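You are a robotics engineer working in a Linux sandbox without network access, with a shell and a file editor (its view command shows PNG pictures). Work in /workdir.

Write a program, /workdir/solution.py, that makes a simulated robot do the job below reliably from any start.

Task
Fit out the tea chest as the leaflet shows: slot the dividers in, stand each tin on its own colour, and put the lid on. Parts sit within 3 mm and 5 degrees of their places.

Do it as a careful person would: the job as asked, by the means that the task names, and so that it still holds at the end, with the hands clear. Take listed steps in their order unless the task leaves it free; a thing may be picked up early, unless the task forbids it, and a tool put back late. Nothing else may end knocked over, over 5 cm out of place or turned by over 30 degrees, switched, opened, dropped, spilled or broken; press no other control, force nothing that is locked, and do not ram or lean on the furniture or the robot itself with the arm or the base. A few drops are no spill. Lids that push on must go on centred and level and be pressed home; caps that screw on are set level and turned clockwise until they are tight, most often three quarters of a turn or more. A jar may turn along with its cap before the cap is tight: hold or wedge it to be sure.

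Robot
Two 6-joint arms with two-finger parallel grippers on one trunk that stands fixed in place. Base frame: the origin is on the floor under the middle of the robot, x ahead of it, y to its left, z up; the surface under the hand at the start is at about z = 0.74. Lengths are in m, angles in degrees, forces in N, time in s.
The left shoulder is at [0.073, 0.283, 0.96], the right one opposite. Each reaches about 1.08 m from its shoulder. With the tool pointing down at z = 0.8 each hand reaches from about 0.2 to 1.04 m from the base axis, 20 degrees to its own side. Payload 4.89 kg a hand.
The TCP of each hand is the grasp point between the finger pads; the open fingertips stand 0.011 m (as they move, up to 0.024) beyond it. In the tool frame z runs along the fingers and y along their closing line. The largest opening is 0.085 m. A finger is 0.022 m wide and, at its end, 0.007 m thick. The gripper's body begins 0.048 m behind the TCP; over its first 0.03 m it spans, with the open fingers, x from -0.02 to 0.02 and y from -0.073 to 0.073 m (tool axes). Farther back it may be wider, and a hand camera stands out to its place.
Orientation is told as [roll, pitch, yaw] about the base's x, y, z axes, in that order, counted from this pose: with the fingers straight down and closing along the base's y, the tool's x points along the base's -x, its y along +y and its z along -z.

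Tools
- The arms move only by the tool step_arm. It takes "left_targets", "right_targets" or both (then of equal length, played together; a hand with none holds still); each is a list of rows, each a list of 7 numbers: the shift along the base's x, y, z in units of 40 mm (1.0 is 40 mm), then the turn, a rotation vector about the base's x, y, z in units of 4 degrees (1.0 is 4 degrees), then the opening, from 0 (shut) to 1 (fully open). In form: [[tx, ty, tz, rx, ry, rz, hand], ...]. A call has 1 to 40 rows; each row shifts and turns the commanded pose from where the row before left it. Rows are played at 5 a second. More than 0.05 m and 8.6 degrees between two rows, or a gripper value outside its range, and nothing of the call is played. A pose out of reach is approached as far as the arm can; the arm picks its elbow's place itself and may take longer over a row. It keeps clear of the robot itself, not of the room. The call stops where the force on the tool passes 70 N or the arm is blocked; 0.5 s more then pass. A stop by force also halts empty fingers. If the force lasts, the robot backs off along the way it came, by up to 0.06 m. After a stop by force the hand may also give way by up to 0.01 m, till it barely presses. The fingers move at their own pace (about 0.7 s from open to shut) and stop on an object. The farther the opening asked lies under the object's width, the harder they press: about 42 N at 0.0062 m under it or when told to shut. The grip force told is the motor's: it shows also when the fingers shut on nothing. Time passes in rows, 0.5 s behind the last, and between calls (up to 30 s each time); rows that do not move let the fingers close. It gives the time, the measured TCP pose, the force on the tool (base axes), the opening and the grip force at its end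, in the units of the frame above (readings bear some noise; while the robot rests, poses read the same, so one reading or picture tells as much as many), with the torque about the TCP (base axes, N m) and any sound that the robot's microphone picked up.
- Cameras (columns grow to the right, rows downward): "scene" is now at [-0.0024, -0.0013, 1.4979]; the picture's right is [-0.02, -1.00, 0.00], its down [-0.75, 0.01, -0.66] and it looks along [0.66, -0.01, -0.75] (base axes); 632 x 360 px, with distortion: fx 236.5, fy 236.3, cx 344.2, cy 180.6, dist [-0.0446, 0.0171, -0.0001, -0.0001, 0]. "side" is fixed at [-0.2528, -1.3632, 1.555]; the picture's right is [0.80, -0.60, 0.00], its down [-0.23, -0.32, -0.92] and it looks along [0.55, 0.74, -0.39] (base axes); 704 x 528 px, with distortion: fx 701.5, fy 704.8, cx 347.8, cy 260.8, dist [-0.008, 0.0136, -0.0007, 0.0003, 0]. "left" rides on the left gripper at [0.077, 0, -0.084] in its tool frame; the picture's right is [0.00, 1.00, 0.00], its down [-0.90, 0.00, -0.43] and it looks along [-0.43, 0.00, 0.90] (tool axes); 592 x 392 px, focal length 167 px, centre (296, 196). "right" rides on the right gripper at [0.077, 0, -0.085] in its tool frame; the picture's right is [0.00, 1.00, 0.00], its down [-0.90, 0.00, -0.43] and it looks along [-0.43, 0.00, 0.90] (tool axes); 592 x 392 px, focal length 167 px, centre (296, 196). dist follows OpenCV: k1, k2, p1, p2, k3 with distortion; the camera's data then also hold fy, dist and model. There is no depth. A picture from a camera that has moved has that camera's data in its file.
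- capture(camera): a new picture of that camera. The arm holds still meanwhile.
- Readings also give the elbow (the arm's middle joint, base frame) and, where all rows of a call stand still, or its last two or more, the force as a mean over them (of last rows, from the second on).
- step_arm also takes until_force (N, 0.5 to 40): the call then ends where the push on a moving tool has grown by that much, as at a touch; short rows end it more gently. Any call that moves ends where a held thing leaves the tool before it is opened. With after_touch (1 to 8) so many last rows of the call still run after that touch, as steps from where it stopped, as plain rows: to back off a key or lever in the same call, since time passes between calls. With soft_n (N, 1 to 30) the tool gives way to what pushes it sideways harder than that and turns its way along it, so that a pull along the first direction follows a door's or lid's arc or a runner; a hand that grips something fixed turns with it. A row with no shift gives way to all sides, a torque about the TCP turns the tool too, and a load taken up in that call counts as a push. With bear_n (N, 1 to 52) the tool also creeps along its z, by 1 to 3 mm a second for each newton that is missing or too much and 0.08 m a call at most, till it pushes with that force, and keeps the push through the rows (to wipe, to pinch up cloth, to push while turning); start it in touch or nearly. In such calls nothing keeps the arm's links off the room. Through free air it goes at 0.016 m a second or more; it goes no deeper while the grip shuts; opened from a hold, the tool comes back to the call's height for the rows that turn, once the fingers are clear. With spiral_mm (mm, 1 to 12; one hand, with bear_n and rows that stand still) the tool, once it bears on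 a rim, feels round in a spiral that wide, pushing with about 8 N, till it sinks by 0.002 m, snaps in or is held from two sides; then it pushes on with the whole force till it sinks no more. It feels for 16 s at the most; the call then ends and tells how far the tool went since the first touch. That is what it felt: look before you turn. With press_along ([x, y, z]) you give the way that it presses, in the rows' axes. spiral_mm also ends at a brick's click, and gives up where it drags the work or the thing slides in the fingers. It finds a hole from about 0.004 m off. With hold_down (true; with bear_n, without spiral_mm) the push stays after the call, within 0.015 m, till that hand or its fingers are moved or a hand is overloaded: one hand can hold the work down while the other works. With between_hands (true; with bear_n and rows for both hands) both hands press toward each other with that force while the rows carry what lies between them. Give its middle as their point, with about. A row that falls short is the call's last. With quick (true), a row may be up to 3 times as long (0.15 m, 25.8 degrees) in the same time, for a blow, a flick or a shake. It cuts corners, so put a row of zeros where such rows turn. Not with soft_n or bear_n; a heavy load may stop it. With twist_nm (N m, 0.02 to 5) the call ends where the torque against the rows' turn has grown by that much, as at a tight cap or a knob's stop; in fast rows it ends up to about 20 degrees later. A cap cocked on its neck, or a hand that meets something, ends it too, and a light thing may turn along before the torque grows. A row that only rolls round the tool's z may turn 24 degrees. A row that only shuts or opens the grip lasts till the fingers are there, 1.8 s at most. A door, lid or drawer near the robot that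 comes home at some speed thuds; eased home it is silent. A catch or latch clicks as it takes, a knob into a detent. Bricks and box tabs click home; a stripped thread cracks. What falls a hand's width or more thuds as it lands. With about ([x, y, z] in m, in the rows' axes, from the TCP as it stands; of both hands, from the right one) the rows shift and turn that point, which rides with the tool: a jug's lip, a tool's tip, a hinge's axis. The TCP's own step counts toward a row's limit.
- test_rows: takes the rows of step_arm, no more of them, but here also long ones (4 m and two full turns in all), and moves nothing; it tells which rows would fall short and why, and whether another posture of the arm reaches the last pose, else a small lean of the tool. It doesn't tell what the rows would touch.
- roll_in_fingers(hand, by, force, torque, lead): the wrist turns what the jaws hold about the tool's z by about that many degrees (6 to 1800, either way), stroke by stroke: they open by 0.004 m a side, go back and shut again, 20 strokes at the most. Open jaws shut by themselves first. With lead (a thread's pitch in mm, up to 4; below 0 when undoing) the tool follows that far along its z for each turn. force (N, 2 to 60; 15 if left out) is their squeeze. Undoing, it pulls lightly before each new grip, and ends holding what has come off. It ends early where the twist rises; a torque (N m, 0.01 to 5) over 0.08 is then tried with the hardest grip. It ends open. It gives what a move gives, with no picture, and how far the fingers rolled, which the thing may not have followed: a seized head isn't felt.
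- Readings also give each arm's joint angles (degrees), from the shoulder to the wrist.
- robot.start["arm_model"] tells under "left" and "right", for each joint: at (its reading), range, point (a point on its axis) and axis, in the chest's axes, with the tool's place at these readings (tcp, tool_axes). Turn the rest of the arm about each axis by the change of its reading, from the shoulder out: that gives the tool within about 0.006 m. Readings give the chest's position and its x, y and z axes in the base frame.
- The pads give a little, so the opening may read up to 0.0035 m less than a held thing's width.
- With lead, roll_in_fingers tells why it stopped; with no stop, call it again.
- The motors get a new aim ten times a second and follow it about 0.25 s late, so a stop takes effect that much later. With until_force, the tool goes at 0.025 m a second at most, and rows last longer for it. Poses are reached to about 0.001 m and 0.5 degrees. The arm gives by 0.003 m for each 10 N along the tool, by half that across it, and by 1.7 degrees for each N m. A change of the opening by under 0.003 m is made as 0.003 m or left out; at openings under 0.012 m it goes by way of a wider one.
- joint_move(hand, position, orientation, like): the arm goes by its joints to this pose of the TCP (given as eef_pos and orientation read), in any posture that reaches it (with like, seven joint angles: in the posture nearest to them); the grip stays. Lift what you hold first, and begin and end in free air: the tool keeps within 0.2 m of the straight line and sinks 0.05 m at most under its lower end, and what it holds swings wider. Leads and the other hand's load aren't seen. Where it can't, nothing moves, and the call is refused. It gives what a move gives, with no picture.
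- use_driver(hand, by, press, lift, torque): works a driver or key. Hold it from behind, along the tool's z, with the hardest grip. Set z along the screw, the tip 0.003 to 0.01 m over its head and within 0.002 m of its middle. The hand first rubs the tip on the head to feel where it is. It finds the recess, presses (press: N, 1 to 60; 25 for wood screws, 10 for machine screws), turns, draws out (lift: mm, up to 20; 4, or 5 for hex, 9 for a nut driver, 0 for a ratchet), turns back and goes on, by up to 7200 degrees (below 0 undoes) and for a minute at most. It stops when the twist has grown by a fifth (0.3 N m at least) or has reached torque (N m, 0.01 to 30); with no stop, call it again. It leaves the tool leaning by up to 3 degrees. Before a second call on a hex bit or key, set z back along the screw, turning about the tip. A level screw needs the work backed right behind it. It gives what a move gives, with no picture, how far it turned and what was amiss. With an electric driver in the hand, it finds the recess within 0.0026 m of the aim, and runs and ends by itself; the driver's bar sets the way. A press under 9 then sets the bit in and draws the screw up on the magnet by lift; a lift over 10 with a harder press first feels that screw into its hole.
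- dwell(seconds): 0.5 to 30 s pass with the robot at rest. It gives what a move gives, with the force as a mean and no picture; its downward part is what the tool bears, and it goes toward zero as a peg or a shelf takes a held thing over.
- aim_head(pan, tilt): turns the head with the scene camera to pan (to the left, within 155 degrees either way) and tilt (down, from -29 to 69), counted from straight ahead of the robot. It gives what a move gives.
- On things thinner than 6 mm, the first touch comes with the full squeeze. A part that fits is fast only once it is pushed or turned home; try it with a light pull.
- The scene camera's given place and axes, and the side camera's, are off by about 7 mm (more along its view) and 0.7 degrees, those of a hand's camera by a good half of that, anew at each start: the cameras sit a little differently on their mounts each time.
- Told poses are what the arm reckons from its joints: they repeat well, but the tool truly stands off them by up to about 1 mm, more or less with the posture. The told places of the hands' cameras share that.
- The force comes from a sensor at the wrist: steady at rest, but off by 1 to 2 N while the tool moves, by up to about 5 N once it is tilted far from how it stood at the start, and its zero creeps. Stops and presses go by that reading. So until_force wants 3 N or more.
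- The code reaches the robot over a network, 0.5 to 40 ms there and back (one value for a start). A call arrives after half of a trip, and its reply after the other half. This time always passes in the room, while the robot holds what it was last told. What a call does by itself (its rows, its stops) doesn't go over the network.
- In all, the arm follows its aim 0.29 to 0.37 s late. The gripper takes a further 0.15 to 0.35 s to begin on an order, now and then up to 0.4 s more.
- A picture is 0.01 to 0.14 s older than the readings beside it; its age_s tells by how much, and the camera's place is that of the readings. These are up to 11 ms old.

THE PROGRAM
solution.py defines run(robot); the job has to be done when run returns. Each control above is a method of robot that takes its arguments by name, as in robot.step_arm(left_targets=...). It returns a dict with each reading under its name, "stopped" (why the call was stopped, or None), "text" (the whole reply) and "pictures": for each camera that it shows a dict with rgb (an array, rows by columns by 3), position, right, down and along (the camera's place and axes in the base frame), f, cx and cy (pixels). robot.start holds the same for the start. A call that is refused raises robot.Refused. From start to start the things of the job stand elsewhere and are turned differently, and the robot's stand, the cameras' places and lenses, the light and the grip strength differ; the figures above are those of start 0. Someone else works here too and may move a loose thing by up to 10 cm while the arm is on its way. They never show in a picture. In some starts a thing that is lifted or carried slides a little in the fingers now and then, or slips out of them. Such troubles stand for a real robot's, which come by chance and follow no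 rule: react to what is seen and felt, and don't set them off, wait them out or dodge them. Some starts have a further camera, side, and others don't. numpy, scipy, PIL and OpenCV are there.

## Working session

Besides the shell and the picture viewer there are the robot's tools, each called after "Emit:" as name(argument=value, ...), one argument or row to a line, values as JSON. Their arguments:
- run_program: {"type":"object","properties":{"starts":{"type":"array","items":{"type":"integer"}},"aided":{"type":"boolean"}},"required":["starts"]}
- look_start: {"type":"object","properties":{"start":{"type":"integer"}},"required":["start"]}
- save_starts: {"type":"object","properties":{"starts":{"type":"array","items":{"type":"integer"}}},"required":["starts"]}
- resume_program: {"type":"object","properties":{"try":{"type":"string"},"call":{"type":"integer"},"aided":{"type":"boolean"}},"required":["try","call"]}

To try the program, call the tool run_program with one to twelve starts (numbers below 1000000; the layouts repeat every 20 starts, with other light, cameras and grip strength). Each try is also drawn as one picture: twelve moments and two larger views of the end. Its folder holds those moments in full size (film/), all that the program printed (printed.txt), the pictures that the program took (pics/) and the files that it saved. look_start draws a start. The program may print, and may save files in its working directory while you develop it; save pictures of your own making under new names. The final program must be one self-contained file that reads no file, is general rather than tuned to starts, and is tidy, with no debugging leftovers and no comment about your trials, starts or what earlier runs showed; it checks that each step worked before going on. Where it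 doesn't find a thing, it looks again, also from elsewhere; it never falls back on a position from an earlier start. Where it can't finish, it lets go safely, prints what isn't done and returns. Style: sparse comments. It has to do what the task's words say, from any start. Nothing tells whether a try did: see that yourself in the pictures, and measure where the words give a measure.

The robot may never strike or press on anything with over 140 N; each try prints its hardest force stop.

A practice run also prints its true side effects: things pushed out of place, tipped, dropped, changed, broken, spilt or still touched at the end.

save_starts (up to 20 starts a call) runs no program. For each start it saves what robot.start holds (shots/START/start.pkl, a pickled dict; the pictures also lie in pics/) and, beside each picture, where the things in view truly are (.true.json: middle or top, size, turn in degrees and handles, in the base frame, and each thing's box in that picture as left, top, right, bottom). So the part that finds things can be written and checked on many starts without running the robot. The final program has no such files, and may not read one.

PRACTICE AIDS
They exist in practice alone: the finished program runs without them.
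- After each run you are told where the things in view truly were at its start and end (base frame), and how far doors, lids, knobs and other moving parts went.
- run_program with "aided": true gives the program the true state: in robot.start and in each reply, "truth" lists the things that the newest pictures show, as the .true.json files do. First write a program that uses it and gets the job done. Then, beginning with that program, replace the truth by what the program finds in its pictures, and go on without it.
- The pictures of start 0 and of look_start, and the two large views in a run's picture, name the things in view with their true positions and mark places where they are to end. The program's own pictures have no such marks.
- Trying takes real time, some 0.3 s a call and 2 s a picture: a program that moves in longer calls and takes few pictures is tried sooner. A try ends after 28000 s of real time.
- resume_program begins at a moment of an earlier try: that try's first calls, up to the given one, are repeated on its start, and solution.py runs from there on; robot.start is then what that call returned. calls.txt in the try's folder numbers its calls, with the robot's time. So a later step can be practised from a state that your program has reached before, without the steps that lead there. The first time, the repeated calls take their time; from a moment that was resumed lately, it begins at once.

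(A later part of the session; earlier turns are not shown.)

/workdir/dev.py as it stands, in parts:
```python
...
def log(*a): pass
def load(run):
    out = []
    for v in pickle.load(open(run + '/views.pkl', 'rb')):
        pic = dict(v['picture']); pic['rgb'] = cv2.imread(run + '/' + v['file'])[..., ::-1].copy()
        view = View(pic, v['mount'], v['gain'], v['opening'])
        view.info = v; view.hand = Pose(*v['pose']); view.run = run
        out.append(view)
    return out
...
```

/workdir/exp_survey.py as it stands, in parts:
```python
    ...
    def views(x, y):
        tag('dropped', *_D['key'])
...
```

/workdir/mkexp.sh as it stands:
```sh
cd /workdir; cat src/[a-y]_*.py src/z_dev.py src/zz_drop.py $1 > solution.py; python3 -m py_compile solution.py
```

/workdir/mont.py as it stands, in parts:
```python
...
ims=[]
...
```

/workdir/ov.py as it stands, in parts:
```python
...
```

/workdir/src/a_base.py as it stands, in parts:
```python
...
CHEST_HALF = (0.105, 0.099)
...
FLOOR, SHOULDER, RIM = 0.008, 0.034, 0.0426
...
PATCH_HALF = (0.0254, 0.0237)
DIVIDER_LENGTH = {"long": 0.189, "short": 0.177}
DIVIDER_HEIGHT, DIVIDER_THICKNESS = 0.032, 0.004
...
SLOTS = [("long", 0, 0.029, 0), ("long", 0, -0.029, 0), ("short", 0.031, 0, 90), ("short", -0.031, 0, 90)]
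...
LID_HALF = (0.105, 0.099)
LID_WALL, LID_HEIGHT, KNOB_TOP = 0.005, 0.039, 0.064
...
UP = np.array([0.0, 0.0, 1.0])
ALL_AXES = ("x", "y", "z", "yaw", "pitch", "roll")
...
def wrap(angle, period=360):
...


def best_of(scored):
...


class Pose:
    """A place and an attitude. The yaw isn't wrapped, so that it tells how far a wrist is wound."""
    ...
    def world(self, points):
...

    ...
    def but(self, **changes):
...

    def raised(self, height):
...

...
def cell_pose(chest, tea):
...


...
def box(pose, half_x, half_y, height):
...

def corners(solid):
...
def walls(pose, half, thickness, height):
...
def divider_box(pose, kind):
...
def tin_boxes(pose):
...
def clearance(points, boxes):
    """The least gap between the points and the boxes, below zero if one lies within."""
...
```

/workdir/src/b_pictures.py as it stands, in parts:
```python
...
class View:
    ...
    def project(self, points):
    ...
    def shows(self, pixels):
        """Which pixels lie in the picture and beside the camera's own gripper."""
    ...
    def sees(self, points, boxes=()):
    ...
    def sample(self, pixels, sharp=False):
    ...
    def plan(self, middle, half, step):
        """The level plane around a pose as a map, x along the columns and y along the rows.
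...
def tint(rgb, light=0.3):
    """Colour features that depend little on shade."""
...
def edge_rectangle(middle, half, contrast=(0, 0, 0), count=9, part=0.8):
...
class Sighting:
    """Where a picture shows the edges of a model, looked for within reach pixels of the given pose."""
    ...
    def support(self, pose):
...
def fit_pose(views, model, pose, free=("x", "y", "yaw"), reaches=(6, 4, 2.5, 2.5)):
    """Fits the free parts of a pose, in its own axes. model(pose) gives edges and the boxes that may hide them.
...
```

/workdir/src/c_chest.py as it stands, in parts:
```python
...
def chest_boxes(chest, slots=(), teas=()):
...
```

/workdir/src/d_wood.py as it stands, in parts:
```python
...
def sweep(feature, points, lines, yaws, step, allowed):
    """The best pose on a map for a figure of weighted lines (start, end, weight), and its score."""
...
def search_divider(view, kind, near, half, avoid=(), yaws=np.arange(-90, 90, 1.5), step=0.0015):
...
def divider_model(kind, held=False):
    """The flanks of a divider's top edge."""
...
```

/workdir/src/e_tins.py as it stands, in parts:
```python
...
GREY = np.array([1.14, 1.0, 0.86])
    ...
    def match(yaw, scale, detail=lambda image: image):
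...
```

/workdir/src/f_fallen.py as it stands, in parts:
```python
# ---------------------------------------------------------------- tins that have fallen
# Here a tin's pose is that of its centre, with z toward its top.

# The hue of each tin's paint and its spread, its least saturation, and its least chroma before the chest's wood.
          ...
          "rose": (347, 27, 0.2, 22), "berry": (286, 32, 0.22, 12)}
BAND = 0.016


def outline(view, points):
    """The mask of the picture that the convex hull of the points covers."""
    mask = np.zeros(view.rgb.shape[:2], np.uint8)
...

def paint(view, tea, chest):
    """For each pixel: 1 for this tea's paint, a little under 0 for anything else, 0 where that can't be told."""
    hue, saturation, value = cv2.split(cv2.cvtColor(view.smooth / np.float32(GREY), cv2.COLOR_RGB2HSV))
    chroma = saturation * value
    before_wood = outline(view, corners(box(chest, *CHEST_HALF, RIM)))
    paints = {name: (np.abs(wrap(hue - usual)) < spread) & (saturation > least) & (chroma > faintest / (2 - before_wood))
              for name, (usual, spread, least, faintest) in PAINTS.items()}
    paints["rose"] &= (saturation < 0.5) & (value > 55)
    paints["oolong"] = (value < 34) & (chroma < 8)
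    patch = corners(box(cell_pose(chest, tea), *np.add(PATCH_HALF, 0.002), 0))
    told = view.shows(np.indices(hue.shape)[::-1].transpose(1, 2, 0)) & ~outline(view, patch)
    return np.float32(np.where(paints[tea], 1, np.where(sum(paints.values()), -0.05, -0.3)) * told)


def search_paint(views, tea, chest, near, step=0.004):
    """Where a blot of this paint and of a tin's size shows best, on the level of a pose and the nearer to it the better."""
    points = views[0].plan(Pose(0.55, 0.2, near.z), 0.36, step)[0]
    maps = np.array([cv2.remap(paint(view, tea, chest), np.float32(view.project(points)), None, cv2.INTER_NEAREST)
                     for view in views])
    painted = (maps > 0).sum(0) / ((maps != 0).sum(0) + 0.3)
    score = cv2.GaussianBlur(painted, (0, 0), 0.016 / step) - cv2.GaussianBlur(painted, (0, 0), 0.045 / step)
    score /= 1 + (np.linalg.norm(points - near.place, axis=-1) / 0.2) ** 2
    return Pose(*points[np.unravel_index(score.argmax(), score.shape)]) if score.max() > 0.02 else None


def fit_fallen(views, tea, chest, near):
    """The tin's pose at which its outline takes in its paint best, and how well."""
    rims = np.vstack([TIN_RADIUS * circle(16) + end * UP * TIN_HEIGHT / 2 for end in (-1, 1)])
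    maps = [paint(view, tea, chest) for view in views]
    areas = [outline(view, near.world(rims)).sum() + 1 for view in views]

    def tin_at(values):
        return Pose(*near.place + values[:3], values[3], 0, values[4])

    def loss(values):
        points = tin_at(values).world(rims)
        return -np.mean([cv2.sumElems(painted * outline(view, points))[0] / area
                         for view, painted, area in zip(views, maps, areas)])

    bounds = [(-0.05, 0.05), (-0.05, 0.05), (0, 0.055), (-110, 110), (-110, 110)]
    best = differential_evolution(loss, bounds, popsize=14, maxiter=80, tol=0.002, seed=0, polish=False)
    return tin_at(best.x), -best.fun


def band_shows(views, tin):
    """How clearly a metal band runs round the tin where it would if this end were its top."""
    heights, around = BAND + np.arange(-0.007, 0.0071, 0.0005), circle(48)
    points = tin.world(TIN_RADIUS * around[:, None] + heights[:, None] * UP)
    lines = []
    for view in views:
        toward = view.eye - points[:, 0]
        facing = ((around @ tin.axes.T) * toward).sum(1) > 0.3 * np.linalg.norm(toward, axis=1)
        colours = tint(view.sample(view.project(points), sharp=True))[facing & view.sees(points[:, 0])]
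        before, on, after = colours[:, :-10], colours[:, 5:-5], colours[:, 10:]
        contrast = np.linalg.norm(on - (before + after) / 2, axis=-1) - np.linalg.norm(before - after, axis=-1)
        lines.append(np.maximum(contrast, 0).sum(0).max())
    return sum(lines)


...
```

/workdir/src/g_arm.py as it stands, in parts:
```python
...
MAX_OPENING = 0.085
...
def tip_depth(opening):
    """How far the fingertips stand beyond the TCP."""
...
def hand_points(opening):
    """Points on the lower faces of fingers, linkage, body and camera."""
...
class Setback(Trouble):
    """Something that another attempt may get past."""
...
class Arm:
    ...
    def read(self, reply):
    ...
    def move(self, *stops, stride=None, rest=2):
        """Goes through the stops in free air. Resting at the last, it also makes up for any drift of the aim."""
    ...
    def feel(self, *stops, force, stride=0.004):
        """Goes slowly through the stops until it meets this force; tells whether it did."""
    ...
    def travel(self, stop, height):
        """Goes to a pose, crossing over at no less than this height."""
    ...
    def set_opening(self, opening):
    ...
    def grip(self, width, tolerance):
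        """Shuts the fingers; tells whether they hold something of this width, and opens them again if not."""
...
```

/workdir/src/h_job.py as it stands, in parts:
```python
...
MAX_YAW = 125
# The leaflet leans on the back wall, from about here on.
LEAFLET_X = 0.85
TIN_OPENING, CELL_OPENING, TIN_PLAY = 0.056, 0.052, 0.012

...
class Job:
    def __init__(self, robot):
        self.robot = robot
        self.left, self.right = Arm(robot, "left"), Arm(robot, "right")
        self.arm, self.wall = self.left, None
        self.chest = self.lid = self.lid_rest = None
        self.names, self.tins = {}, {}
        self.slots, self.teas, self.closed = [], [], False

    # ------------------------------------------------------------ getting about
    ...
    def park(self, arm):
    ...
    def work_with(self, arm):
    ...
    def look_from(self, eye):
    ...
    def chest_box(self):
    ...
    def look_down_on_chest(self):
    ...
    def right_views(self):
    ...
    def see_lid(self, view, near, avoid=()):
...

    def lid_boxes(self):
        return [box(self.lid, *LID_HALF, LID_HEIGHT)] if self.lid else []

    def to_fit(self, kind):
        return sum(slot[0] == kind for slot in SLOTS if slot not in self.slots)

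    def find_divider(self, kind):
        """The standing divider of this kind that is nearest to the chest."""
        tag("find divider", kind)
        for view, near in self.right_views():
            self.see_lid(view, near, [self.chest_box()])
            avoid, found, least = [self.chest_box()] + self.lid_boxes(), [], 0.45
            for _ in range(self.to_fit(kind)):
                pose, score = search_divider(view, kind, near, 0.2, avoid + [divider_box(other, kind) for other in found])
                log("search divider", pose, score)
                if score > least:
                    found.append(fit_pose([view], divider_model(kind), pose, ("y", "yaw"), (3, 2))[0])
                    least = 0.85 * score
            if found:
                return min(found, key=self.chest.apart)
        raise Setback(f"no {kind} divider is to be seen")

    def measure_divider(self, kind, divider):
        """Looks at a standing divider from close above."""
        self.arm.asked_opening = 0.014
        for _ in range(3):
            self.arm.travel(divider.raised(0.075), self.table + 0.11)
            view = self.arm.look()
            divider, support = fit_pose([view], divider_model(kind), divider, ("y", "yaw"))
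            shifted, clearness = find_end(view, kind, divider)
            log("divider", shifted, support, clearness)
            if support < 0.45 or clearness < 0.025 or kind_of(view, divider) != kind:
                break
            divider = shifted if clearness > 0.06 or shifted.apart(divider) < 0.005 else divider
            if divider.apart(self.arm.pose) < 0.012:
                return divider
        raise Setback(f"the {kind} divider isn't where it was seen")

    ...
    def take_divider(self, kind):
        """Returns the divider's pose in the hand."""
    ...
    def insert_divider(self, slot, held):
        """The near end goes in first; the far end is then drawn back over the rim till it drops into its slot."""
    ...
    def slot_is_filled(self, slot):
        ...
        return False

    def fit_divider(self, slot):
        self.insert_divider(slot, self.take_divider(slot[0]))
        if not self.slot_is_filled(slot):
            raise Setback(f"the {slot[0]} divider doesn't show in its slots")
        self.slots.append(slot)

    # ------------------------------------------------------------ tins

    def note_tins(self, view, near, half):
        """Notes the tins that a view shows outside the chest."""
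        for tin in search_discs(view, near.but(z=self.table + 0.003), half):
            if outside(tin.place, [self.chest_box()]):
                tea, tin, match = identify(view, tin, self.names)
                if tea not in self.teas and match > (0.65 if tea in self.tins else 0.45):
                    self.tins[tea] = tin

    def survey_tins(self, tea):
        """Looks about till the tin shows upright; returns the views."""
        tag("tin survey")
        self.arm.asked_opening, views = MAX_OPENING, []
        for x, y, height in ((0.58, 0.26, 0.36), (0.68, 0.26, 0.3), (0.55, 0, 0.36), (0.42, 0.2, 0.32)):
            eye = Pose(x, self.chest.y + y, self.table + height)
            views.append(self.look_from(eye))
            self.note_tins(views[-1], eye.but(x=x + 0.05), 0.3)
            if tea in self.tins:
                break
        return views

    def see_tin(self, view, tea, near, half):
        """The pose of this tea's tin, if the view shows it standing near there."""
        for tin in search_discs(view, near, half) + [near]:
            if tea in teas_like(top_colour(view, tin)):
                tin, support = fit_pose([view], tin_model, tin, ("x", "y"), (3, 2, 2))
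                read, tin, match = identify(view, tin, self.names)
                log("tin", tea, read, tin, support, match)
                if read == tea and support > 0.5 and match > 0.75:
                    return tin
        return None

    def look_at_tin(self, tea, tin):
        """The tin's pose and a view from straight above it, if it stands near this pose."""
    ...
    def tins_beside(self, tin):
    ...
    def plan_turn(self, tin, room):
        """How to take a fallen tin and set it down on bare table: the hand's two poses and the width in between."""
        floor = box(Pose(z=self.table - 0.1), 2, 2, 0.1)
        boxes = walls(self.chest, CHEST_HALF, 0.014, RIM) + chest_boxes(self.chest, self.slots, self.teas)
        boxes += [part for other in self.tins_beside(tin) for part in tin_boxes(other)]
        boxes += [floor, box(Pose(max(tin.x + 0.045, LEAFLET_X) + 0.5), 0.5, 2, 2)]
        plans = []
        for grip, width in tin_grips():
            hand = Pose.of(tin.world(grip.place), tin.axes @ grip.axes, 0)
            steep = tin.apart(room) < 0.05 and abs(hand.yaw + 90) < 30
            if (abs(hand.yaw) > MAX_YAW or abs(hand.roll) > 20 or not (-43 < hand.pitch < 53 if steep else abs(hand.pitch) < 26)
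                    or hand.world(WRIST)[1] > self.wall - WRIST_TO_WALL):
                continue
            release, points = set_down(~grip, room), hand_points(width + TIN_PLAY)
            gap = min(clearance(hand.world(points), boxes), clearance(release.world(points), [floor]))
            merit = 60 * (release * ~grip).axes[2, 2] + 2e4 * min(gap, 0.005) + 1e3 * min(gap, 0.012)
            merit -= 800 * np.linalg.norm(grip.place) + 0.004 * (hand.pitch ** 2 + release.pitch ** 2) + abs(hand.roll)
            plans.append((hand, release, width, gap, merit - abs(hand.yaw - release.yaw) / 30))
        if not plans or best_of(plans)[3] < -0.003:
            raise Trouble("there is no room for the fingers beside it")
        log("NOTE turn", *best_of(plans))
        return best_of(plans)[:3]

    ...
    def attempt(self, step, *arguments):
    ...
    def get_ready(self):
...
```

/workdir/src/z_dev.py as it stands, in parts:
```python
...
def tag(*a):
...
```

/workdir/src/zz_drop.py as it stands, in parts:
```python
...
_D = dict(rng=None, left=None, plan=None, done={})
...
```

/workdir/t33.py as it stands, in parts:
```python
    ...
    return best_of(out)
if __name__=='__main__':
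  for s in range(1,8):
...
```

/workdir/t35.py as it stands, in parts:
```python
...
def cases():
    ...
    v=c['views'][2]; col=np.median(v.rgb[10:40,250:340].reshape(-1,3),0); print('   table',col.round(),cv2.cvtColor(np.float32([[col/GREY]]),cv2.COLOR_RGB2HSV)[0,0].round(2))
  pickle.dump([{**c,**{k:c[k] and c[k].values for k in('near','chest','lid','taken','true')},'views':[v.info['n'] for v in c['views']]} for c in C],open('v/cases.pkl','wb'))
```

```bash
cd /workdir && python3 - <<'E'
p='src/f_fallen.py'; s=open(p).read()
s=s.replace('''# ---------------------------------------------------------------- tins that have fallen
# Here a tin's pose is that of its centre, with z toward its top.
''','''# ---------------------------------------------------------------- things that have fallen
# Here a pose is that of the thing's centre: a tin's with z toward its top, a divider's with z out of its upper face.
''')
s=s.replace('''BAND = 0.016
''','''BAND = 0.016
# The hue of each wood and its spread, and its least and greatest brightness.
TIMBERS = {"long": (20, 10, 22, 100), "short": (36.5, 4.5, 50, 255)}
NOTCH = {"long": 0.031, "short": 0.029}
''')
s=s.replace('''def paint(view, tea, chest):
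    """For each pixel: 1 for this tea's paint, a little under 0 for anything else, 0 where that can't be told."""
    hue, saturation, value = cv2.split(cv2.cvtColor(view.smooth / np.float32(GREY), cv2.COLOR_RGB2HSV))
''','''def hsv(view):
    return cv2.split(cv2.cvtColor(view.smooth / np.float32(GREY), cv2.COLOR_RGB2HSV))


def beside(view, boxes):
    """Which pixels show neither the gripper nor any of the boxes."""
    shown = view.shows(np.indices(view.rgb.shape[:2])[::-1].transpose(1, 2, 0))
    return shown & (sum(outline(view, corners(solid)) for solid in boxes) == 0)


def laid_out(views, images, points):
    """What an image for each of the views holds at the points of a map."""
    return np.array([cv2.remap(image, np.float32(view.project(points)), None, cv2.INTER_NEAREST)
                     for view, image in zip(views, images)])


def fit_outline(views, images, shape, near, bounds):
    """The pose, within bounds about another, at which a shape's outline takes in most of the images, and how much."""
    areas = [outline(view, near.world(shape)).sum() + 1 for view in views]

    def pose_at(values):
        return Pose(**{name: getattr(near, name) + value for name, value in {**dict.fromkeys(ALL_AXES, 0), **dict(zip(bounds, values))}.items()})

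    def loss(values):
        points = pose_at(values).world(shape)
        return -np.mean([cv2.sumElems(image * outline(view, points))[0] / area
                         for view, image, area in zip(views, images, areas)])

    best = differential_evolution(loss, list(bounds.values()), popsize=14, maxiter=80, tol=0.002, seed=0, polish=False)
    return pose_at(best.x), -best.fun


def paint(view, tea, chest):
    """For each pixel: 1 for this tea's paint, a little under 0 for anything else, 0 where that can't be told."""
    hue, saturation, value = hsv(view)
''')
s=s.replace('''    patch = corners(box(cell_pose(chest, tea), *np.add(PATCH_HALF, 0.002), 0))
    told = view.shows(np.indices(hue.shape)[::-1].transpose(1, 2, 0)) & ~outline(view, patch)
''','''    told = beside(view, [box(cell_pose(chest, tea), *np.add(PATCH_HALF, 0.002), 0)])
''')
s=s.replace('''    maps = np.array([cv2.remap(paint(view, tea, chest), np.float32(view.project(points)), None, cv2.INTER_NEAREST)
                     for view in views])
''','''    maps = laid_out(views, [paint(view, tea, chest) for view in views], points)
''')
old=s[s.index("    maps = [paint(view, tea, chest) for view in views]\n    areas"):s.index("def band_shows")]
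s=s.replace(old,'''    bounds = dict(x=(-0.05, 0.05), y=(-0.05, 0.05), z=(0, 0.055), yaw=(-110, 110), roll=(-110, 110))
    return fit_outline(views, [paint(view, tea, chest) for view in views], rims, Pose(*near.place), bounds)


''')
s=s.rstrip('\n')+'''


def timber(view, kind, boxes):
    """For each pixel: 1 for the wood of this kind of divider, under 0 for anything else, 0 where that can't be told."""
    hue, saturation, value = hsv(view)
    usual, spread, darkest, brightest = TIMBERS[kind]
    wood = (np.abs(hue - usual) < spread) & (saturation > 0.15) & (value > darkest) & (value < brightest)
    return np.float32(np.where(wood, 1, -0.6) * beside(view, boxes))


def fit_lying(views, kind, near, boxes, step=0.003):
    """The pose of a divider that lies or leans near a place on the table, and the share of its edges that show."""
    images, half = [timber(view, kind, boxes) for view in views], (DIVIDER_LENGTH[kind] / 2, DIVIDER_HEIGHT / 2)
    lines = [((-half[0], y), (half[0], y), 1 / 3) for y in (-0.011, 0, 0.011)]
    grids = [views[0].plan(near.raised(height), 0.24, step)[0] for height in (0.004, 0.016, 0.03, 0.045)]
    rough = best_of([sweep(laid_out(views, images, points).mean(0), points, lines, range(-90, 90, 5), step, 1)
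                     for points in grids])[0]
    bounds = dict(x=(-0.04, 0.04), y=(-0.04, 0.04), z=(0.002, 0.055), yaw=(-12, 12), pitch=(-25, 25), roll=(-50, 50))
    shape = corners(box(Pose(z=-DIVIDER_THICKNESS / 2), *half, DIVIDER_THICKNESS))
    pose, score = fit_outline(views, images, shape, rough.but(z=near.z), bounds)
    edges = edge_rectangle(UP * DIVIDER_THICKNESS / 2, half, count=24, part=0.9)
    fine = fit_pose(views, lambda _: (edges, boxes), pose, ALL_AXES, (4, 2.5, 2.5))[0]
    log("lying", rough, pose, score, fine)
    return fine, score


def notches_show(views, kind, lying, boxes):
    """How clearly the two notches open toward the lying divider's y."""
    along = np.arange(-0.009, 0.0091, 0.0005)
    rows = [(side * NOTCH[kind], y) for side in (-1, 1) for y in (0.005, 0.009, 0.013)]
    points = lying.world([[(x + shift, y, DIVIDER_THICKNESS / 2) for shift in along] for x, y in rows])
    total = np.zeros(len(along) - 20)
    for view in views:
        colours = tint(view.sample(view.project(points), sharp=True), 0.6)[view.sees(points[:, 18], boxes)]
        total += line_contrast(colours, 10).sum(0)
    return total.max() / len(views) / len(rows)


'''
s=s.replace('''        before, on, after = colours[:, :-10], colours[:, 5:-5], colours[:, 10:]
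        contrast = np.linalg.norm(on - (before + after) / 2, axis=-1) - np.linalg.norm(before - after, axis=-1)
        lines.append(np.maximum(contrast, 0).sum(0).max())
''','''        lines.append(line_contrast(colours, 5).sum(0).max())
''')
s=s.replace('''def band_shows(''','''def line_contrast(colours, gap):
    """How much each sample of each row stands out from like colours on both its sides."""
    before, on, after = colours[:, :-2 * gap], colours[:, gap:-gap], colours[:, 2 * gap:]
    return np.maximum(np.linalg.norm(on - (before + after) / 2, axis=-1) - np.linalg.norm(before - after, axis=-1), 0)


def band_shows(''')
open(p,'w').write(s)
E
cat > t36.py <<'E'
from t33 import *
import time
C=pickle.load(open('v/cases.pkl','rb')); _L={}
def get(c):
    if c['run'] not in _L: _L.clear(); _L[c['run']]={v.info['n']:v for v in load(c['run'])}
    d={**c,**{k:None if c[k] is None else Pose(*c[k]) for k in('near','chest','lid','taken','true')}}
    d['views']=[_L[c['run']][n] for n in c['views']]
    chest=d['chest']
    st=[(Pose(*t['centre'][:2],.744,t['yaw']),t['name'].split()[0]) for t in c['ts'] if t is not c['t'] and abs(t['centre'][2]-.76)<.001 and t['tilt']<10]
    d['boxes']=walls(chest,CHEST_HALF,.014,RIM)+chest_boxes(chest,c['slots'])[4:]+[box(d['lid'],*LID_HALF,LID_HEIGHT)]+[divider_box(*s) for s in st]
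    return d
if __name__=='__main__':
  part=int(sys.argv[1])
  for i,c in enumerate(C):
    if i%2!=part: continue
    d=get(c); t0=time.time(); near=d['near'].but(z=.74)
    pose,score=fit_lying(d['views'],d['kind'],near,d['boxes'])
    n=[notches_show(d['views'],d['kind'],pose*Pose(yaw=y),d['boxes']) for y in (0,180)]
    E=edge_rectangle(UP*.002,(DIVIDER_LENGTH[d['kind']]/2,.016),count=24,part=.9)
    sup=np.mean([Sighting(v,E,pose,2.5,d['boxes']).support(pose) for v in d['views']])
    print(i,c['run'][5:],d['kind'],'tilt',c['t']['tilt'],'err',d['true'] and (~d['true']*pose).but(yaw=wrap(pose.yaw-d['true'].yaw,180)),'score %.2f sup %.2f notch %.2f %.2f  %.0fs'%(score,sup,*n,time.time()-t0), '' if d['true'] else pose,flush=True)
E
export OMP_NUM_THREADS=1; (python3 t36.py 0 > v/o0.txt 2>&1 &  python3 t36.py 1 > v/o1.txt 2>&1; wait); sort -n v/o0.txt v/o1.txt
```

```text
0 024_start8 long tilt 90 err <0.0 0.0 0.0 | 0.0 0.0 0.0> score 1.02 sup 0.95 notch 0.65 0.01  6s 
1 024_start9 short tilt 4 err None score 0.03 sup 0.25 notch 0.00 0.00  13s <874.6 75.9 765.3 | -83.8 12.9 -46.1>
2 024_start9 short tilt 90 err <-0.0 -0.0 0.1 | -0.1 -0.1 0.2> score 0.80 sup 0.98 notch 0.28 0.00  6s 
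3 024_start10 short tilt 90 err <-0.0 0.0 -0.0 | -0.0 -0.0 -0.0> score 0.77 sup 0.96 notch 0.00 0.51  4s 
4 024_start11 short tilt 0 err None score 0.08 sup 0.54 notch 0.01 0.02  13s <583.6 -73.1 759.0 | -8.9 -0.2 -44.8>
5 024_start11 short tilt 0 err None score 0.05 sup 0.48 notch 0.01 0.02  12s <582.9 -74.9 759.8 | -8.8 -0.1 -51.6>
6 024_start11 short tilt 0 err None score 0.03 sup 0.51 notch 0.00 0.01  13s <510.0 8.1 757.9 | -10.0 3.7 49.1>
7 024_start12 short tilt 118 err <-0.0 0.0 0.0 | 0.0 0.0 -0.0> score 0.74 sup 0.97 notch 0.01 1.41  6s 
8 024_start13 long tilt 90 err <-0.0 -0.0 -0.0 | -0.0 -0.0 0.0> score 0.53 sup 0.86 notch 0.67 0.01  7s 
9 024_start14 short tilt 90 err <-0.0 0.0 -0.0 | 0.0 -0.0 0.0> score 1.01 sup 0.91 notch 0.00 1.37  5s 
10 024_start15 short tilt 7 err None score 0.17 sup 0.51 notch 0.02 0.01  12s <666.8 -253.7 768.3 | -22.3 6.9 -57.3>
11 024_start15 short tilt 90 err <-0.0 0.0 0.0 | 0.1 -0.0 -0.4> score 0.93 sup 1.00 notch 0.46 0.00  4s 
12 024_start16 long tilt 0 err None score 0.28 sup 0.27 notch 0.00 0.03  5s <644.6 28.2 746.8 | 56.6 22.6 -6.7>
13 024_start16 long tilt 89 err <-0.0 0.0 -0.0 | 0.0 -0.0 -0.0> score 0.75 sup 0.85 notch 0.45 0.00  5s 
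14 024_start17 short tilt 0 err None score 0.28 sup 0.50 notch 0.01 0.02  4s <668.1 -230.7 771.5 | -3.8 -0.3 -58.7>
15 024_start17 short tilt 90 err <0.0 0.0 0.0 | -0.0 0.0 -0.0> score 1.06 sup 1.00 notch 0.00 1.07  6s 
16 024_start18 short tilt 62 err <-0.0 0.1 -0.1 | -0.0 -0.1 0.1> score 0.69 sup 0.86 notch 0.34 0.01  5s 
17 024_start19 short tilt 0 err None score 0.19 sup 0.60 notch 0.02 0.02  10s <574.3 -177.3 770.4 | 0.8 -0.9 -64.4>
18 024_start19 short tilt 0 err None score 0.19 sup 0.59 notch 0.04 0.02  9s <572.9 -177.3 769.7 | 1.7 -0.3 -69.7>
19 024_start19 short tilt 0 err None score 0.18 sup 0.58 notch 0.03 0.02  8s <574.0 -175.4 770.0 | 2.2 -0.9 -64.9>
20 024_start19 short tilt 0 err None score 0.18 sup 0.54 notch 0.01 0.01  8s <572.2 -180.4 771.2 | 2.0 0.0 -55.0>
21 024_start19 short tilt 0 err None score 0.24 sup 0.48 notch 0.03 0.03  9s <575.1 -181.3 770.1 | 2.8 -0.2 -62.9>
22 024_start19 short tilt 90 err <-0.0 0.0 -0.0 | -0.0 -0.0 -0.0> score 1.07 sup 0.99 notch 1.15 0.00  5s 
23 022_start0 long tilt 7 err None score 0.00 sup 0.58 notch 0.00 0.00  14s <668.1 -288.4 753.7 | 0.3 17.1 5.1>
24 022_start1 long tilt 70 err <0.1 -0.0 -0.1 | 0.1 0.2 -0.5> score 0.78 sup 0.89 notch 0.75 0.01  7s 
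25 022_start2 long tilt 90 err <-0.0 0.0 -0.0 | -0.1 -0.1 0.0> score 0.73 sup 0.78 notch 0.19 0.02  5s 
26 022_start3 long tilt 68 err <0.0 -0.1 0.0 | 0.0 0.0 0.4> score 0.69 sup 0.80 notch 0.45 0.03  4s 
27 022_start4 long tilt 87 err <-0.0 0.0 0.0 | 0.0 -0.0 -0.0> score 0.55 sup 0.91 notch 0.53 0.00  6s 
28 022_start5 long tilt 73 err <-0.0 -0.0 -0.0 | 0.0 0.0 -0.0> score 0.77 sup 0.93 notch 0.47 0.01  7s 
29 022_start6 long tilt 90 err <0.0 0.0 0.0 | -0.0 0.0 -0.0> score 0.89 sup 0.93 notch 0.69 0.01  4s 
30 022_start7 long tilt 75 err <-0.0 -0.0 0.0 | 0.0 0.0 0.1> score 0.81 sup 0.91 notch 0.40 0.01  6s 
```

```bash
cd /workdir && cat > t37.py <<'E'
import re,glob
import numpy as np
n_tries=0; out=[]
for run in sorted(glob.glob('runs/0*_start*')):
    try: L=open(run+'/log.txt').read().split('\n')
    except: continue
    if any('drop planned' in l for l in L): continue
    n_tries+=1
    rows=0; held=False; prev=None; calls=0
    for i,l in enumerate(L):
        m=re.match(r'   (\d+) [lr] (\d+)r .* w (\S+) (\S+) F',l)
        if m:
            r=int(m.group(2)); f=float(m.group(4))
            st=re.search(r'stopped in row (\d+).*left the tool',l)
            if st and held: out.append((run[5:],'OUT',prev and prev[0],'%.1fs'%((rows+int(st.group(1)))/5+calls*.5),'call',calls+1)); held=False
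            elif held: rows+=r; calls+=1
            if f>12 and not held and not st: held=True; rows=0; calls=0; prev=None; last=0
            if f<5: held=False
        m=re.search(r"HELD \('(.*?)', <(.*?) \|",l)
        if m and held:
            cur=(m.group(1),np.array(m.group(2).split(),float))
            if prev and prev[0]==cur[0] and prev[1][2]-cur[1][2]>2.5: out.append((run[5:],'slide',cur[0],'%.1f-%.1fs'%(last,rows/5+calls*.5),'call',calls,'%.0fmm'%(prev[1][2]-cur[1][2])))
            prev=cur; last=rows/5+calls*.5
print(n_tries)
for o in out: print(*o)
E
python3 t37.py; python3 -c "
import json,glob
for f in glob.glob('shots/*/pics/000_scene.true.json')[:6]:
    for t in (lambda j: j if isinstance(j,list) else j['things'])(json.load(open(f))):
        if 'black' in t['name']: print(t)
"
```

```text
78
012_start1 slide ginger tin 0.0-4.9s call 1 5mm
012_start1 slide ginger tin 8.2-11.7s call 5 3mm
012_start1 OUT rooibos tin 1.0s call 1
012_start1 slide rose tin 0.0-4.7s call 1 4mm
013_start8 OUT long divider 1.3s call 2
014_start10 slide sencha tin 0.0-3.5s call 1 3mm
014_start10 slide mint tin 0.0-2.9s call 1 3mm
014_start12 slide sencha tin 0.0-3.7s call 1 3mm
014_start12 slide rose tin 0.0-4.9s call 1 5mm
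014_start13 slide berry tin 4.6-7.7s call 3 4mm
014_start14 OUT mint tin 1.0s call 1
015_start17 OUT None 0.4s call 1
015_start20 slide rose tin 5.6-6.7s call 3 3mm
015_start20 slide glazed lid 7.0-10.3s call 5 3mm
015_start20 OUT glazed lid 2.3s call 2
015_start21 OUT long divider 2.3s call 2
016_start24 OUT long divider 1.9s call 2
016_start24 OUT camomile tin 1.6s call 1
016_start24 slide camomile tin 0.0-6.3s call 1 6mm
016_start24 slide berry tin 5.6-8.7s call 3 3mm
016_start24 slide glazed lid 1.1-5.8s call 2 3mm
016_start24 OUT glazed lid 1.7s call 2
016_start26 OUT long divider 1.9s call 2
016_start26 slide ginger tin 0.0-5.1s call 1 6mm
016_start26 slide berry tin 0.0-3.7s call 1 3mm
016_start27 slide rose tin 0.0-4.9s call 1 4mm
016_start27 OUT berry tin 1.2s call 1
016_start30 OUT glazed lid 0.6s call 1
016_start30 OUT None 0.4s call 1
018_start34 slide assam tin 0.0-7.5s call 1 6mm
018_start34 slide oolong tin 0.0-6.5s call 1 6mm
018_start34 slide rose tin 0.0-6.9s call 1 3mm
018_start36 slide long divider 8.4-10.9s call 5 3mm
018_start37 OUT sencha tin 1.2s call 1
018_start38 OUT mint tin 1.4s call 1
018_start41 slide oolong tin 0.0-6.3s call 1 11mm
018_start41 slide rose tin 0.0-6.5s call 1 3mm
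019_start0 OUT ginger tin 1.0s call 1
020_start1 OUT rooibos tin 4.2s call 1
020_start1 OUT ginger tin 1.0s call 1
020_start2 OUT ginger tin 1.8s call 1
020_start2 OUT ginger tin 1.6s call 1
020_start2 slide rooibos tin 0.0-5.1s call 1 4mm
021_start6 slide oolong tin 0.0-3.3s call 1 8mm
021_start6 OUT mint tin 1.4s call 1
023_start42 slide sencha tin 0.0-4.9s call 1 6mm
023_start42 OUT None 0.4s call 1
023_start43 slide long divider 0.0-1.1s call 1 17mm
023_start43 OUT long divider 3.1s call 2
023_start46 slide oolong tin 0.0-6.7s call 1 12mm
023_start47 OUT ginger tin 1.2s call 1
023_start47 slide rose tin 0.0-6.9s call 1 3mm
023_start47 slide rose tin 8.0-11.1s call 3 4mm
023_start50 OUT sencha tin 1.0s call 1
023_start50 OUT sencha tin 3.0s call 1
{'name': 'black tray', 'centre': [0.611, -0.318, 0.747], 'size': [0.345, 0.23, 0.014], 'yaw': -95.0, 'tilt': 0, 'foot_top_z': [0.74, 0.754], 'box': [347, 142, 454, 195]}
{'name': 'black tray', 'centre': [0.575, -0.27, 0.747], 'size': [0.345, 0.23, 0.014], 'yaw': -90.0, 'tilt': 0, 'foot_top_z': [0.74, 0.754], 'box': [357, 166, 474, 226]}
{'name': 'black tray', 'centre': [0.676, -0.321, 0.747], 'size': [0.345, 0.23, 0.014], 'yaw': -96.0, 'tilt': 0, 'foot_top_z': [0.74, 0.754], 'box': [386, 140, 502, 200]}
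{'name': 'black tray', 'centre': [0.672, -0.32, 0.747], 'size': [0.345, 0.23, 0.014], 'yaw': -94.0, 'tilt': 0, 'foot_top_z': [0.74, 0.754], 'box': [374, 156, 468, 200]}
{'name': 'black tray', 'centre': [0.669, -0.317, 0.747], 'size': [0.345, 0.23, 0.014], 'yaw': -94.0, 'tilt': 0, 'foot_top_z': [0.74, 0.754], 'box': [348, 149, 437, 191]}
```

```bash
cd /workdir && python3 -c "
import json,glob,pickle
seen={}
for run in sorted(glob.glob('runs/0*_start*')):
    try: vs=pickle.load(open(run+'/views.pkl','rb'))
    except: continue
    s=int(run.split('start')[1])%20
    for v in vs:
        T={t['name']:t for t in v.get('truth') or []}
        if 'leaflet' in T and 'tea chest' in T and s not in seen:
            seen[s]=1; l=T['leaflet']; c=T['tea chest']
            print(s,l['centre'],l['size'],l['yaw'],l['tilt'],'chest',c['centre'],'dx %.3f'%(l['centre'][0]-c['centre'][0]))
"; python3 mont.py v/m.png 2 1.3 0 runs/024_start16/film/$(ls runs/024_start16/film | tail -1) runs/024_start13/film/$(ls runs/024_start13/film | tail -1); ls runs/024_start16/film
```

```text
1 [0.93, 0.085, 0.873] [0.42, 0.193, 0.265] -90.0 0 chest [0.65, 0.083, 0.761] dx 0.280
2 [0.978, -0.04, 0.873] [0.42, 0.193, 0.265] -88.0 0 chest [0.643, 0.003, 0.761] dx 0.335
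3 [0.92, 0.094, 0.873] [0.42, 0.193, 0.265] -89.0 0 chest [0.633, -0.01, 0.761] dx 0.287
5 [0.933, 0.008, 0.873] [0.42, 0.193, 0.265] -92.0 0 chest [0.621, 0.028, 0.761] dx 0.312
6 [0.91, 0.019, 0.873] [0.42, 0.193, 0.265] -90.0 0 chest [0.636, -0.001, 0.761] dx 0.274
7 [0.987, 0.066, 0.873] [0.42, 0.193, 0.265] -89.0 0 chest [0.685, 0.091, 0.761] dx 0.302
8 [0.957, 0.112, 0.873] [0.42, 0.193, 0.265] -94.0 0 chest [0.645, 0.034, 0.761] dx 0.312
9 [0.975, 0.077, 0.873] [0.42, 0.193, 0.265] -92.0 0 chest [0.655, 0.007, 0.761] dx 0.320
0 [0.937, 0.0, 0.873] [0.42, 0.193, 0.265] -88.0 0 chest [0.613, -0.015, 0.761] dx 0.324
4 [0.916, -0.065, 0.873] [0.42, 0.193, 0.265] -90.0 0 chest [0.541, -0.001, 0.761] dx 0.375
10 [0.978, 0.141, 0.873] [0.42, 0.193, 0.265] -89.0 0 chest [0.653, 0.104, 0.761] dx 0.325
11 [0.887, 0.073, 0.873] [0.42, 0.193, 0.265] -92.0 0 chest [0.517, 0.108, 0.761] dx 0.370
12 [0.918, 0.06, 0.873] [0.42, 0.193, 0.265] -85.0 0 chest [0.57, 0.011, 0.761] dx 0.348
13 [0.891, -0.036, 0.873] [0.42, 0.193, 0.265] -90.0 0 chest [0.612, -0.02, 0.761] dx 0.279
14 [0.929, 0.085, 0.873] [0.42, 0.193, 0.265] -89.0 0 chest [0.649, 0.062, 0.761] dx 0.280
15 [0.938, 0.009, 0.873] [0.42, 0.193, 0.265] -89.0 0 chest [0.664, -0.003, 0.761] dx 0.274
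16 [0.831, -0.025, 0.873] [0.42, 0.193, 0.265] -89.0 0 chest [0.557, -0.012, 0.761] dx 0.274
17 [0.923, -0.021, 0.873] [0.42, 0.193, 0.265] -90.0 0 chest [0.624, 0.007, 0.761] dx 0.299
18 [0.921, -0.011, 0.873] [0.42, 0.193, 0.265] -90.0 0 chest [0.617, -0.014, 0.761] dx 0.304
19 [0.926, 0.013, 0.873] [0.42, 0.193, 0.265] -90.0 0 chest [0.566, -0.002, 0.761] dx 0.360
00_0s.png
01_12s.png
02_28s.png
03_43s.png
04_55s.png
05_73s.png
06_85s.png
07_97s.png
08_109s.png
09_124s.png
10_140s.png
11_152s.png
```

View /workdir/v/m.png

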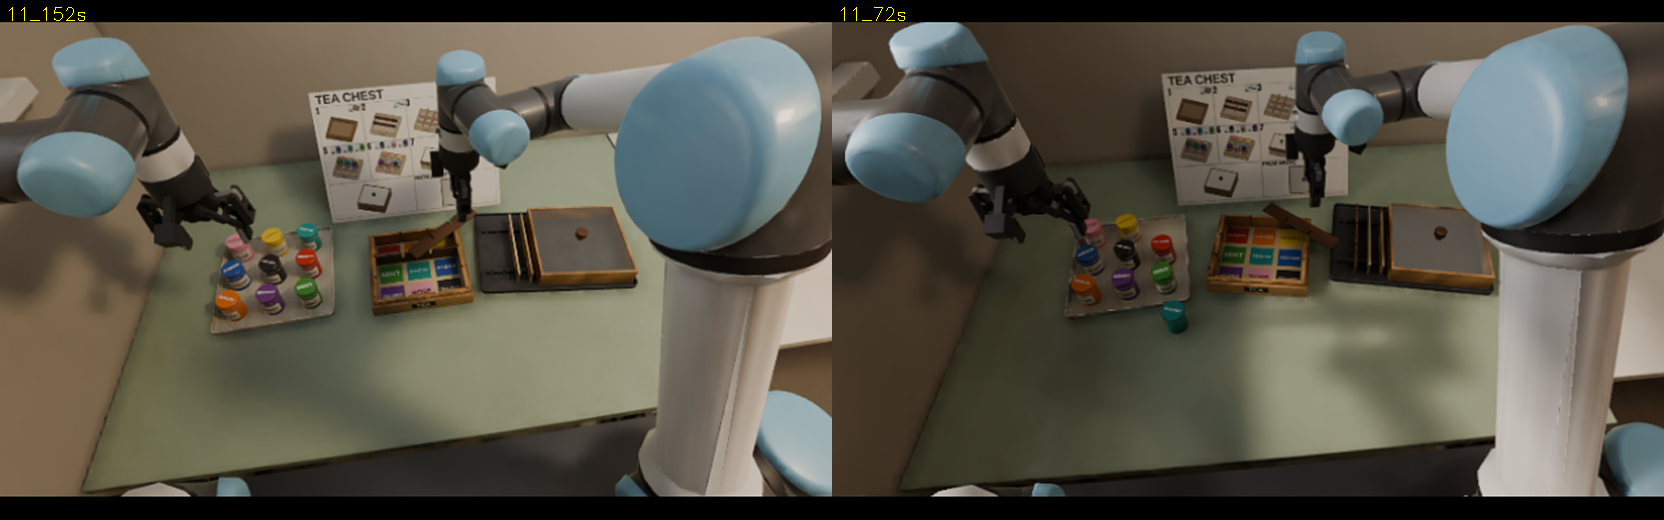

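```bash
cd /workdir && python3 - <<'E'
p='src/f_fallen.py'; s=open(p).read()
old=s[s.index("def fit_outline("):s.index("def paint(")]
s=s.replace(old,'''def fit_outline(views, images, shape, near, bounds):
    """The pose, within bounds about another, at which a shape's outline takes in most of the images, and how much."""
    areas = [outline(view, near.world(shape)).sum() + 1 for view in views]

    def pose_at(changes):
        return Pose(*near.values + Pose(**dict(zip(bounds, changes))).values)

    def loss(changes):
        points = pose_at(changes).world(shape)
        return -np.mean([cv2.sumElems(image * outline(view, points))[0] / area
                         for view, image, area in zip(views, images, areas)])

    best = differential_evolution(loss, list(bounds.values()), popsize=14, maxiter=80, tol=0.002, seed=0, polish=False)
    return pose_at(best.x), -best.fun


''')
s=s.replace('''near a place on the table, and the share of its edges that show."""''','''near a place on the table, and how well its wood fills its outline."""''')
s=s.replace('''    fine = fit_pose(views, lambda _: (edges, boxes), pose, ALL_AXES, (4, 2.5, 2.5))[0]
    log("lying", rough, pose, score, fine)
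    return fine, score
''','''    return fit_pose(views, lambda _: (edges, boxes), pose, ALL_AXES, (4, 2.5, 2.5))[0], score
''')
open(p,'w').write(s)

p='src/h_job.py'; s=open(p).read()
s=s.replace('''# The leaflet leans on the back wall, from about here on.
LEAFLET_X = 0.85
''','''# The leaflet leans back from no less than this far behind the chest's middle.
LEAFLET_GAP = 0.175
PINCH_OPENING = 0.04
''')
s=s.replace('''        self.names, self.tins = {}, {}
''','''        self.names, self.tins = {}, {}
        self.standing, self.stray = [], None
''')
old=s[s.index("    def lid_boxes(self):"):s.index("    def measure_divider(self")]
s=s.replace(old,'''    def lid_boxes(self):
        return [box(self.lid, *LID_HALF, LID_HEIGHT)] if self.lid else []

    def see_dividers(self, view, near, kind):
        """The standing dividers of this kind that a view shows outside the chest."""
        avoid, found, least = [self.chest_box()] + self.lid_boxes(), [], 0.45
        for _ in range(sum(slot[0] == kind for slot in SLOTS if slot not in self.slots)):
            pose, score = search_divider(view, kind, near, 0.2, avoid + [divider_box(other, kind) for other in found])
            log("search divider", kind, pose, score)
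            if score > least:
                found.append(fit_pose([view], divider_model(kind), pose, ("y", "yaw"), (3, 2))[0])
                least = 0.85 * score
        return found

    def find_divider(self, kind):
        """The standing divider of this kind that is nearest to the chest; notes where the others stand."""
        tag("find divider", kind)
        for view, near in self.right_views():
            self.see_lid(view, near, [self.chest_box()])
            seen = {wood: self.see_dividers(view, near, wood) for wood in DIVIDER_LENGTH}
            if seen[kind]:
                nearest = min(seen[kind], key=self.chest.apart)
                self.standing = [divider_box(pose, wood) for wood in seen for pose in seen[wood] if pose is not nearest]
                return nearest
        raise Setback(f"no {kind} divider is to be seen")

''')
old=s[s.index("    def fit_divider(self, slot):"):s.index("    # ------------------------------------------------------------ tins")]
s=s.replace(old,'''    def fit_divider(self, slot):
        """After a setback, a divider that may have fallen is looked for first."""
        kind = slot[0]
        self.work_with(self.right)
        try:
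            held = self.stray and self.take_lying(kind)
            self.insert_divider(slot, held or self.take_divider(kind))
            if not self.slot_is_filled(slot):
                raise Setback(f"the {kind} divider doesn't show in its slots")
        except Slip:
            self.stray = Pose(*(self.arm.pose.place + self.arm.taken_at.place) / 2)
            raise
        except Setback:
            self.stray = self.stray or self.chest.but(y=self.chest.y - 0.13)
            raise
        self.slots.append(slot)
        self.stray = None

    # ------------------------------------------------------------ a divider that has fallen

    def solids(self):
        chest = walls(self.chest, CHEST_HALF, 0.014, RIM) + chest_boxes(self.chest, self.slots, self.teas)
        return chest + self.lid_boxes() + self.standing

    def floor_box(self):
        return box(Pose(z=self.table - 0.1), 2, 2, 0.1)

    def leaflet_box(self, thing):
        foot = Pose(max(thing.x + 0.045, self.chest.x + LEAFLET_GAP), 0, self.table, pitch=20)
        return box(foot * Pose(0.5), 0.5, 2, 2)

    def measure_lying(self, kind):
        """The pose, with y toward its top, of a divider that lies near where one strayed, or None."""
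        tag("lying", kind)
        self.arm.asked_opening = MAX_OPENING
        near = Pose(self.stray.x, min(self.stray.y, 0.12), self.table)
        views = [self.look_from(Pose(near.x + dx, near.y + dy, near.z + 0.24, yaw))
                 for dx, dy, yaw in ((0, 0.09, -90), (-0.06, -0.09, 0), (-0.07, 0.02, 0), (0, -0.06, 90))]
        lying, score = fit_lying(views, kind, near, self.solids())
        lying, notches = best_of([(pose, notches_show(views, kind, pose, self.solids()))
                                  for pose in (lying, lying * Pose(yaw=180))])
        log("NOTE lying", lying, score, notches)
        if score < 0.3 or notches < 0.08:
            return None
        self.stray = lying
        return lying if kind == "long" else lying * Pose(yaw=180)

    def plan_pinch(self, lying):
        """The hand's pose that takes a lying divider by its edges toward one end, or None if there is no room."""
        plans, boxes = [], self.solids() + [self.leaflet_box(lying)]
        for side, along, turn in itertools.product((-1, 1), np.arange(0.052, 0.08, 0.006), (0, 180)):
            hand = lying * Pose(side * along, 0, tip_depth(PINCH_OPENING) - 0.001, turn)
            hand, points = hand.but(yaw=wrap(hand.yaw)), hand.world(hand_points(PINCH_OPENING))
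            gap = clearance(points, boxes)
            if abs(hand.yaw) <= MAX_YAW and gap > 0.001 and clearance(points, [self.floor_box()]) > -0.001:
                plans.append((hand, min(gap, 0.012) - along / 10 - hand.x / 100 - abs(hand.yaw) / 1e5))
        return best_of(plans)[0] if plans else None

    def pinch(self, hand):
        """Tells whether the fingers got down beside the divider's edges; if so, it is in the hand."""
        arm = self.arm
        arm.asked_opening = PINCH_OPENING
        arm.travel(hand * Pose(z=0.045), self.table + 0.13)
        if arm.feel(hand * Pose(z=-0.005), force=4, stride=0.003):
            high = (~hand * arm.pose).z
            log("NOTE pinch touch", high)
            if high > 0.002:
                arm.move(hand * Pose(z=0.06), stride=0.015, rest=0)
                return False
            arm.move(hand * Pose(z=high + 0.001), rest=1)
        if not arm.grip(DIVIDER_HEIGHT - 0.001, 0.004):
            raise Setback("the fingers missed the lying divider")
        return True

    def drag(self, lying):
        """Slides a divider with the fingertips: aside if it lies above the tray's rim, or else out toward the robot."""
        arm, level = self.arm, Pose(*lying.place, wrap(lying.yaw, 180))
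        aside = [level * Pose(y=y) for y in (0.018, -0.018) if lying.z > self.table + 0.013]
        aside = [goal for goal in aside if self.plan_pinch(lying.but(x=goal.x, y=goal.y))]
        goal = aside[0] if aside else level * Pose(-np.clip(level.x - 0.38, 0.02, 0.12))
        log("NOTE drag", level, goal)
        hand = level.but(yaw=wrap(level.yaw + 90, 180)).raised(DIVIDER_THICKNESS / 2 + tip_depth(0.03))
        arm.asked_opening = 0.03
        arm.travel(hand.raised(0.045), self.table + 0.13)
        if arm.feel(hand.raised(-0.008), force=5, stride=0.003):
            arm.feel(arm.aim.but(x=goal.x, y=goal.y), force=10)
        arm.move(arm.aim.raised(0.05), stride=0.015, rest=0)
        self.stray = goal

    def hand_over(self, held):
        """The left hand takes the divider from the right, by its faces and from its top; returns its pose there."""
        giver, taker = self.right, self.left
        lying = Pose(0.42, self.chest.y - 0.04, self.table + 0.11, yaw=-20, roll=45)
        hand, grasp = lying * ~held, lying * Pose(roll=-90) * Pose(z=DIVIDER_HEIGHT / 2 + 0.004)
        hand = hand.but(yaw=wrap(hand.yaw - 70) + 70)
        giver.move(giver.aim.raised(0.02), stride=0.007, rest=0)
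        giver.travel(hand, self.table + 0.13)
        taker.asked_opening = 0.03
        taker.travel(grasp * Pose(z=0.06), self.table + 0.16)
        if taker.feel(grasp, force=6) or not taker.grip(DIVIDER_THICKNESS, 0.003):
            taker.move(grasp * Pose(z=0.06), stride=0.015, rest=0)
            self.park(taker)
            raise Setback("the left hand didn't get hold of the divider")
        giver.set_opening(0.05)
        giver.move(hand * Pose(z=0.06), stride=0.015, rest=0)
        self.work_with(taker)
        taker.taken_at = Pose(0.38, lying.y, self.table + DIVIDER_HEIGHT + 0.004)
        self.stray = taker.taken_at
        return Pose(z=-DIVIDER_HEIGHT - 0.004)

    def take_lying(self, kind):
        """Returns the pose in the left hand of a divider that lay or leant, or None if none does."""
        for _ in range(5):
            lying = self.measure_lying(kind)
            if lying is None:
                return None
            hand = self.plan_pinch(lying)
            log("NOTE pinch", hand)
            if hand and self.pinch(hand):
                return self.hand_over((~hand * lying).but(z=(~self.arm.pose * lying).z))
            self.drag(lying)
        raise Setback(f"there is no room for the fingers beside the {kind} divider")

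''')
old=s[s.index("        floor = box(Pose(z=self.table - 0.1), 2, 2, 0.1)\n        boxes = walls"):s.index("        plans = []\n        for grip, width")]
s=s.replace(old,'''        floor = self.floor_box()
        boxes = self.solids() + [floor, self.leaflet_box(tin)]
        boxes += [part for other in self.tins_beside(tin) for part in tin_boxes(other)]
''')
open(p,'w').write(s)
E
cat > exp_div.py <<'E'
SEED = 2
_D['early'] = (9, 15)
_D['plan'] = lambda key: True
def _exp(self):
    self.get_ready()
    for slot in SLOTS:
        self.attempt(self.fit_divider, slot)
        log('NOTE fitted', slot)
    self.work_with(self.right); tag('x'); self.look_down_on_chest()
Job.run = _exp
E
sh mkexp.sh exp_div.py; cat note.py
```

```text
import sys,re
for run in sys.argv[1:]:
    print('==',run); last={}
    for l in open(run+'/log.txt'):
        m=re.match(r'\s+TRUTH (.*?) \((.*)\)',l)
        if m: last[m.group(1)]=m.group(2)
        if 'NOTE toppled' in l or 'drop planned' in l: tea=re.search(r"(camomile|ginger|rooibos|assam|sencha|mint|oolong|rose|berry|$)",l).group(1)
        if 'search chest' in l or 'NOTE room' in l and float(l.split()[-1])>.07: continue
        if 'NOTE' in l or 'SETBACK' in l or 'Error' in l or ('stopped' in l and 'TOUCH' not in l):
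            print(l.rstrip()[:260].replace('NOTE ',''), '  TRUE '+last.get(tea+' tin','') if 'NOTE fallen' in l else '')
```

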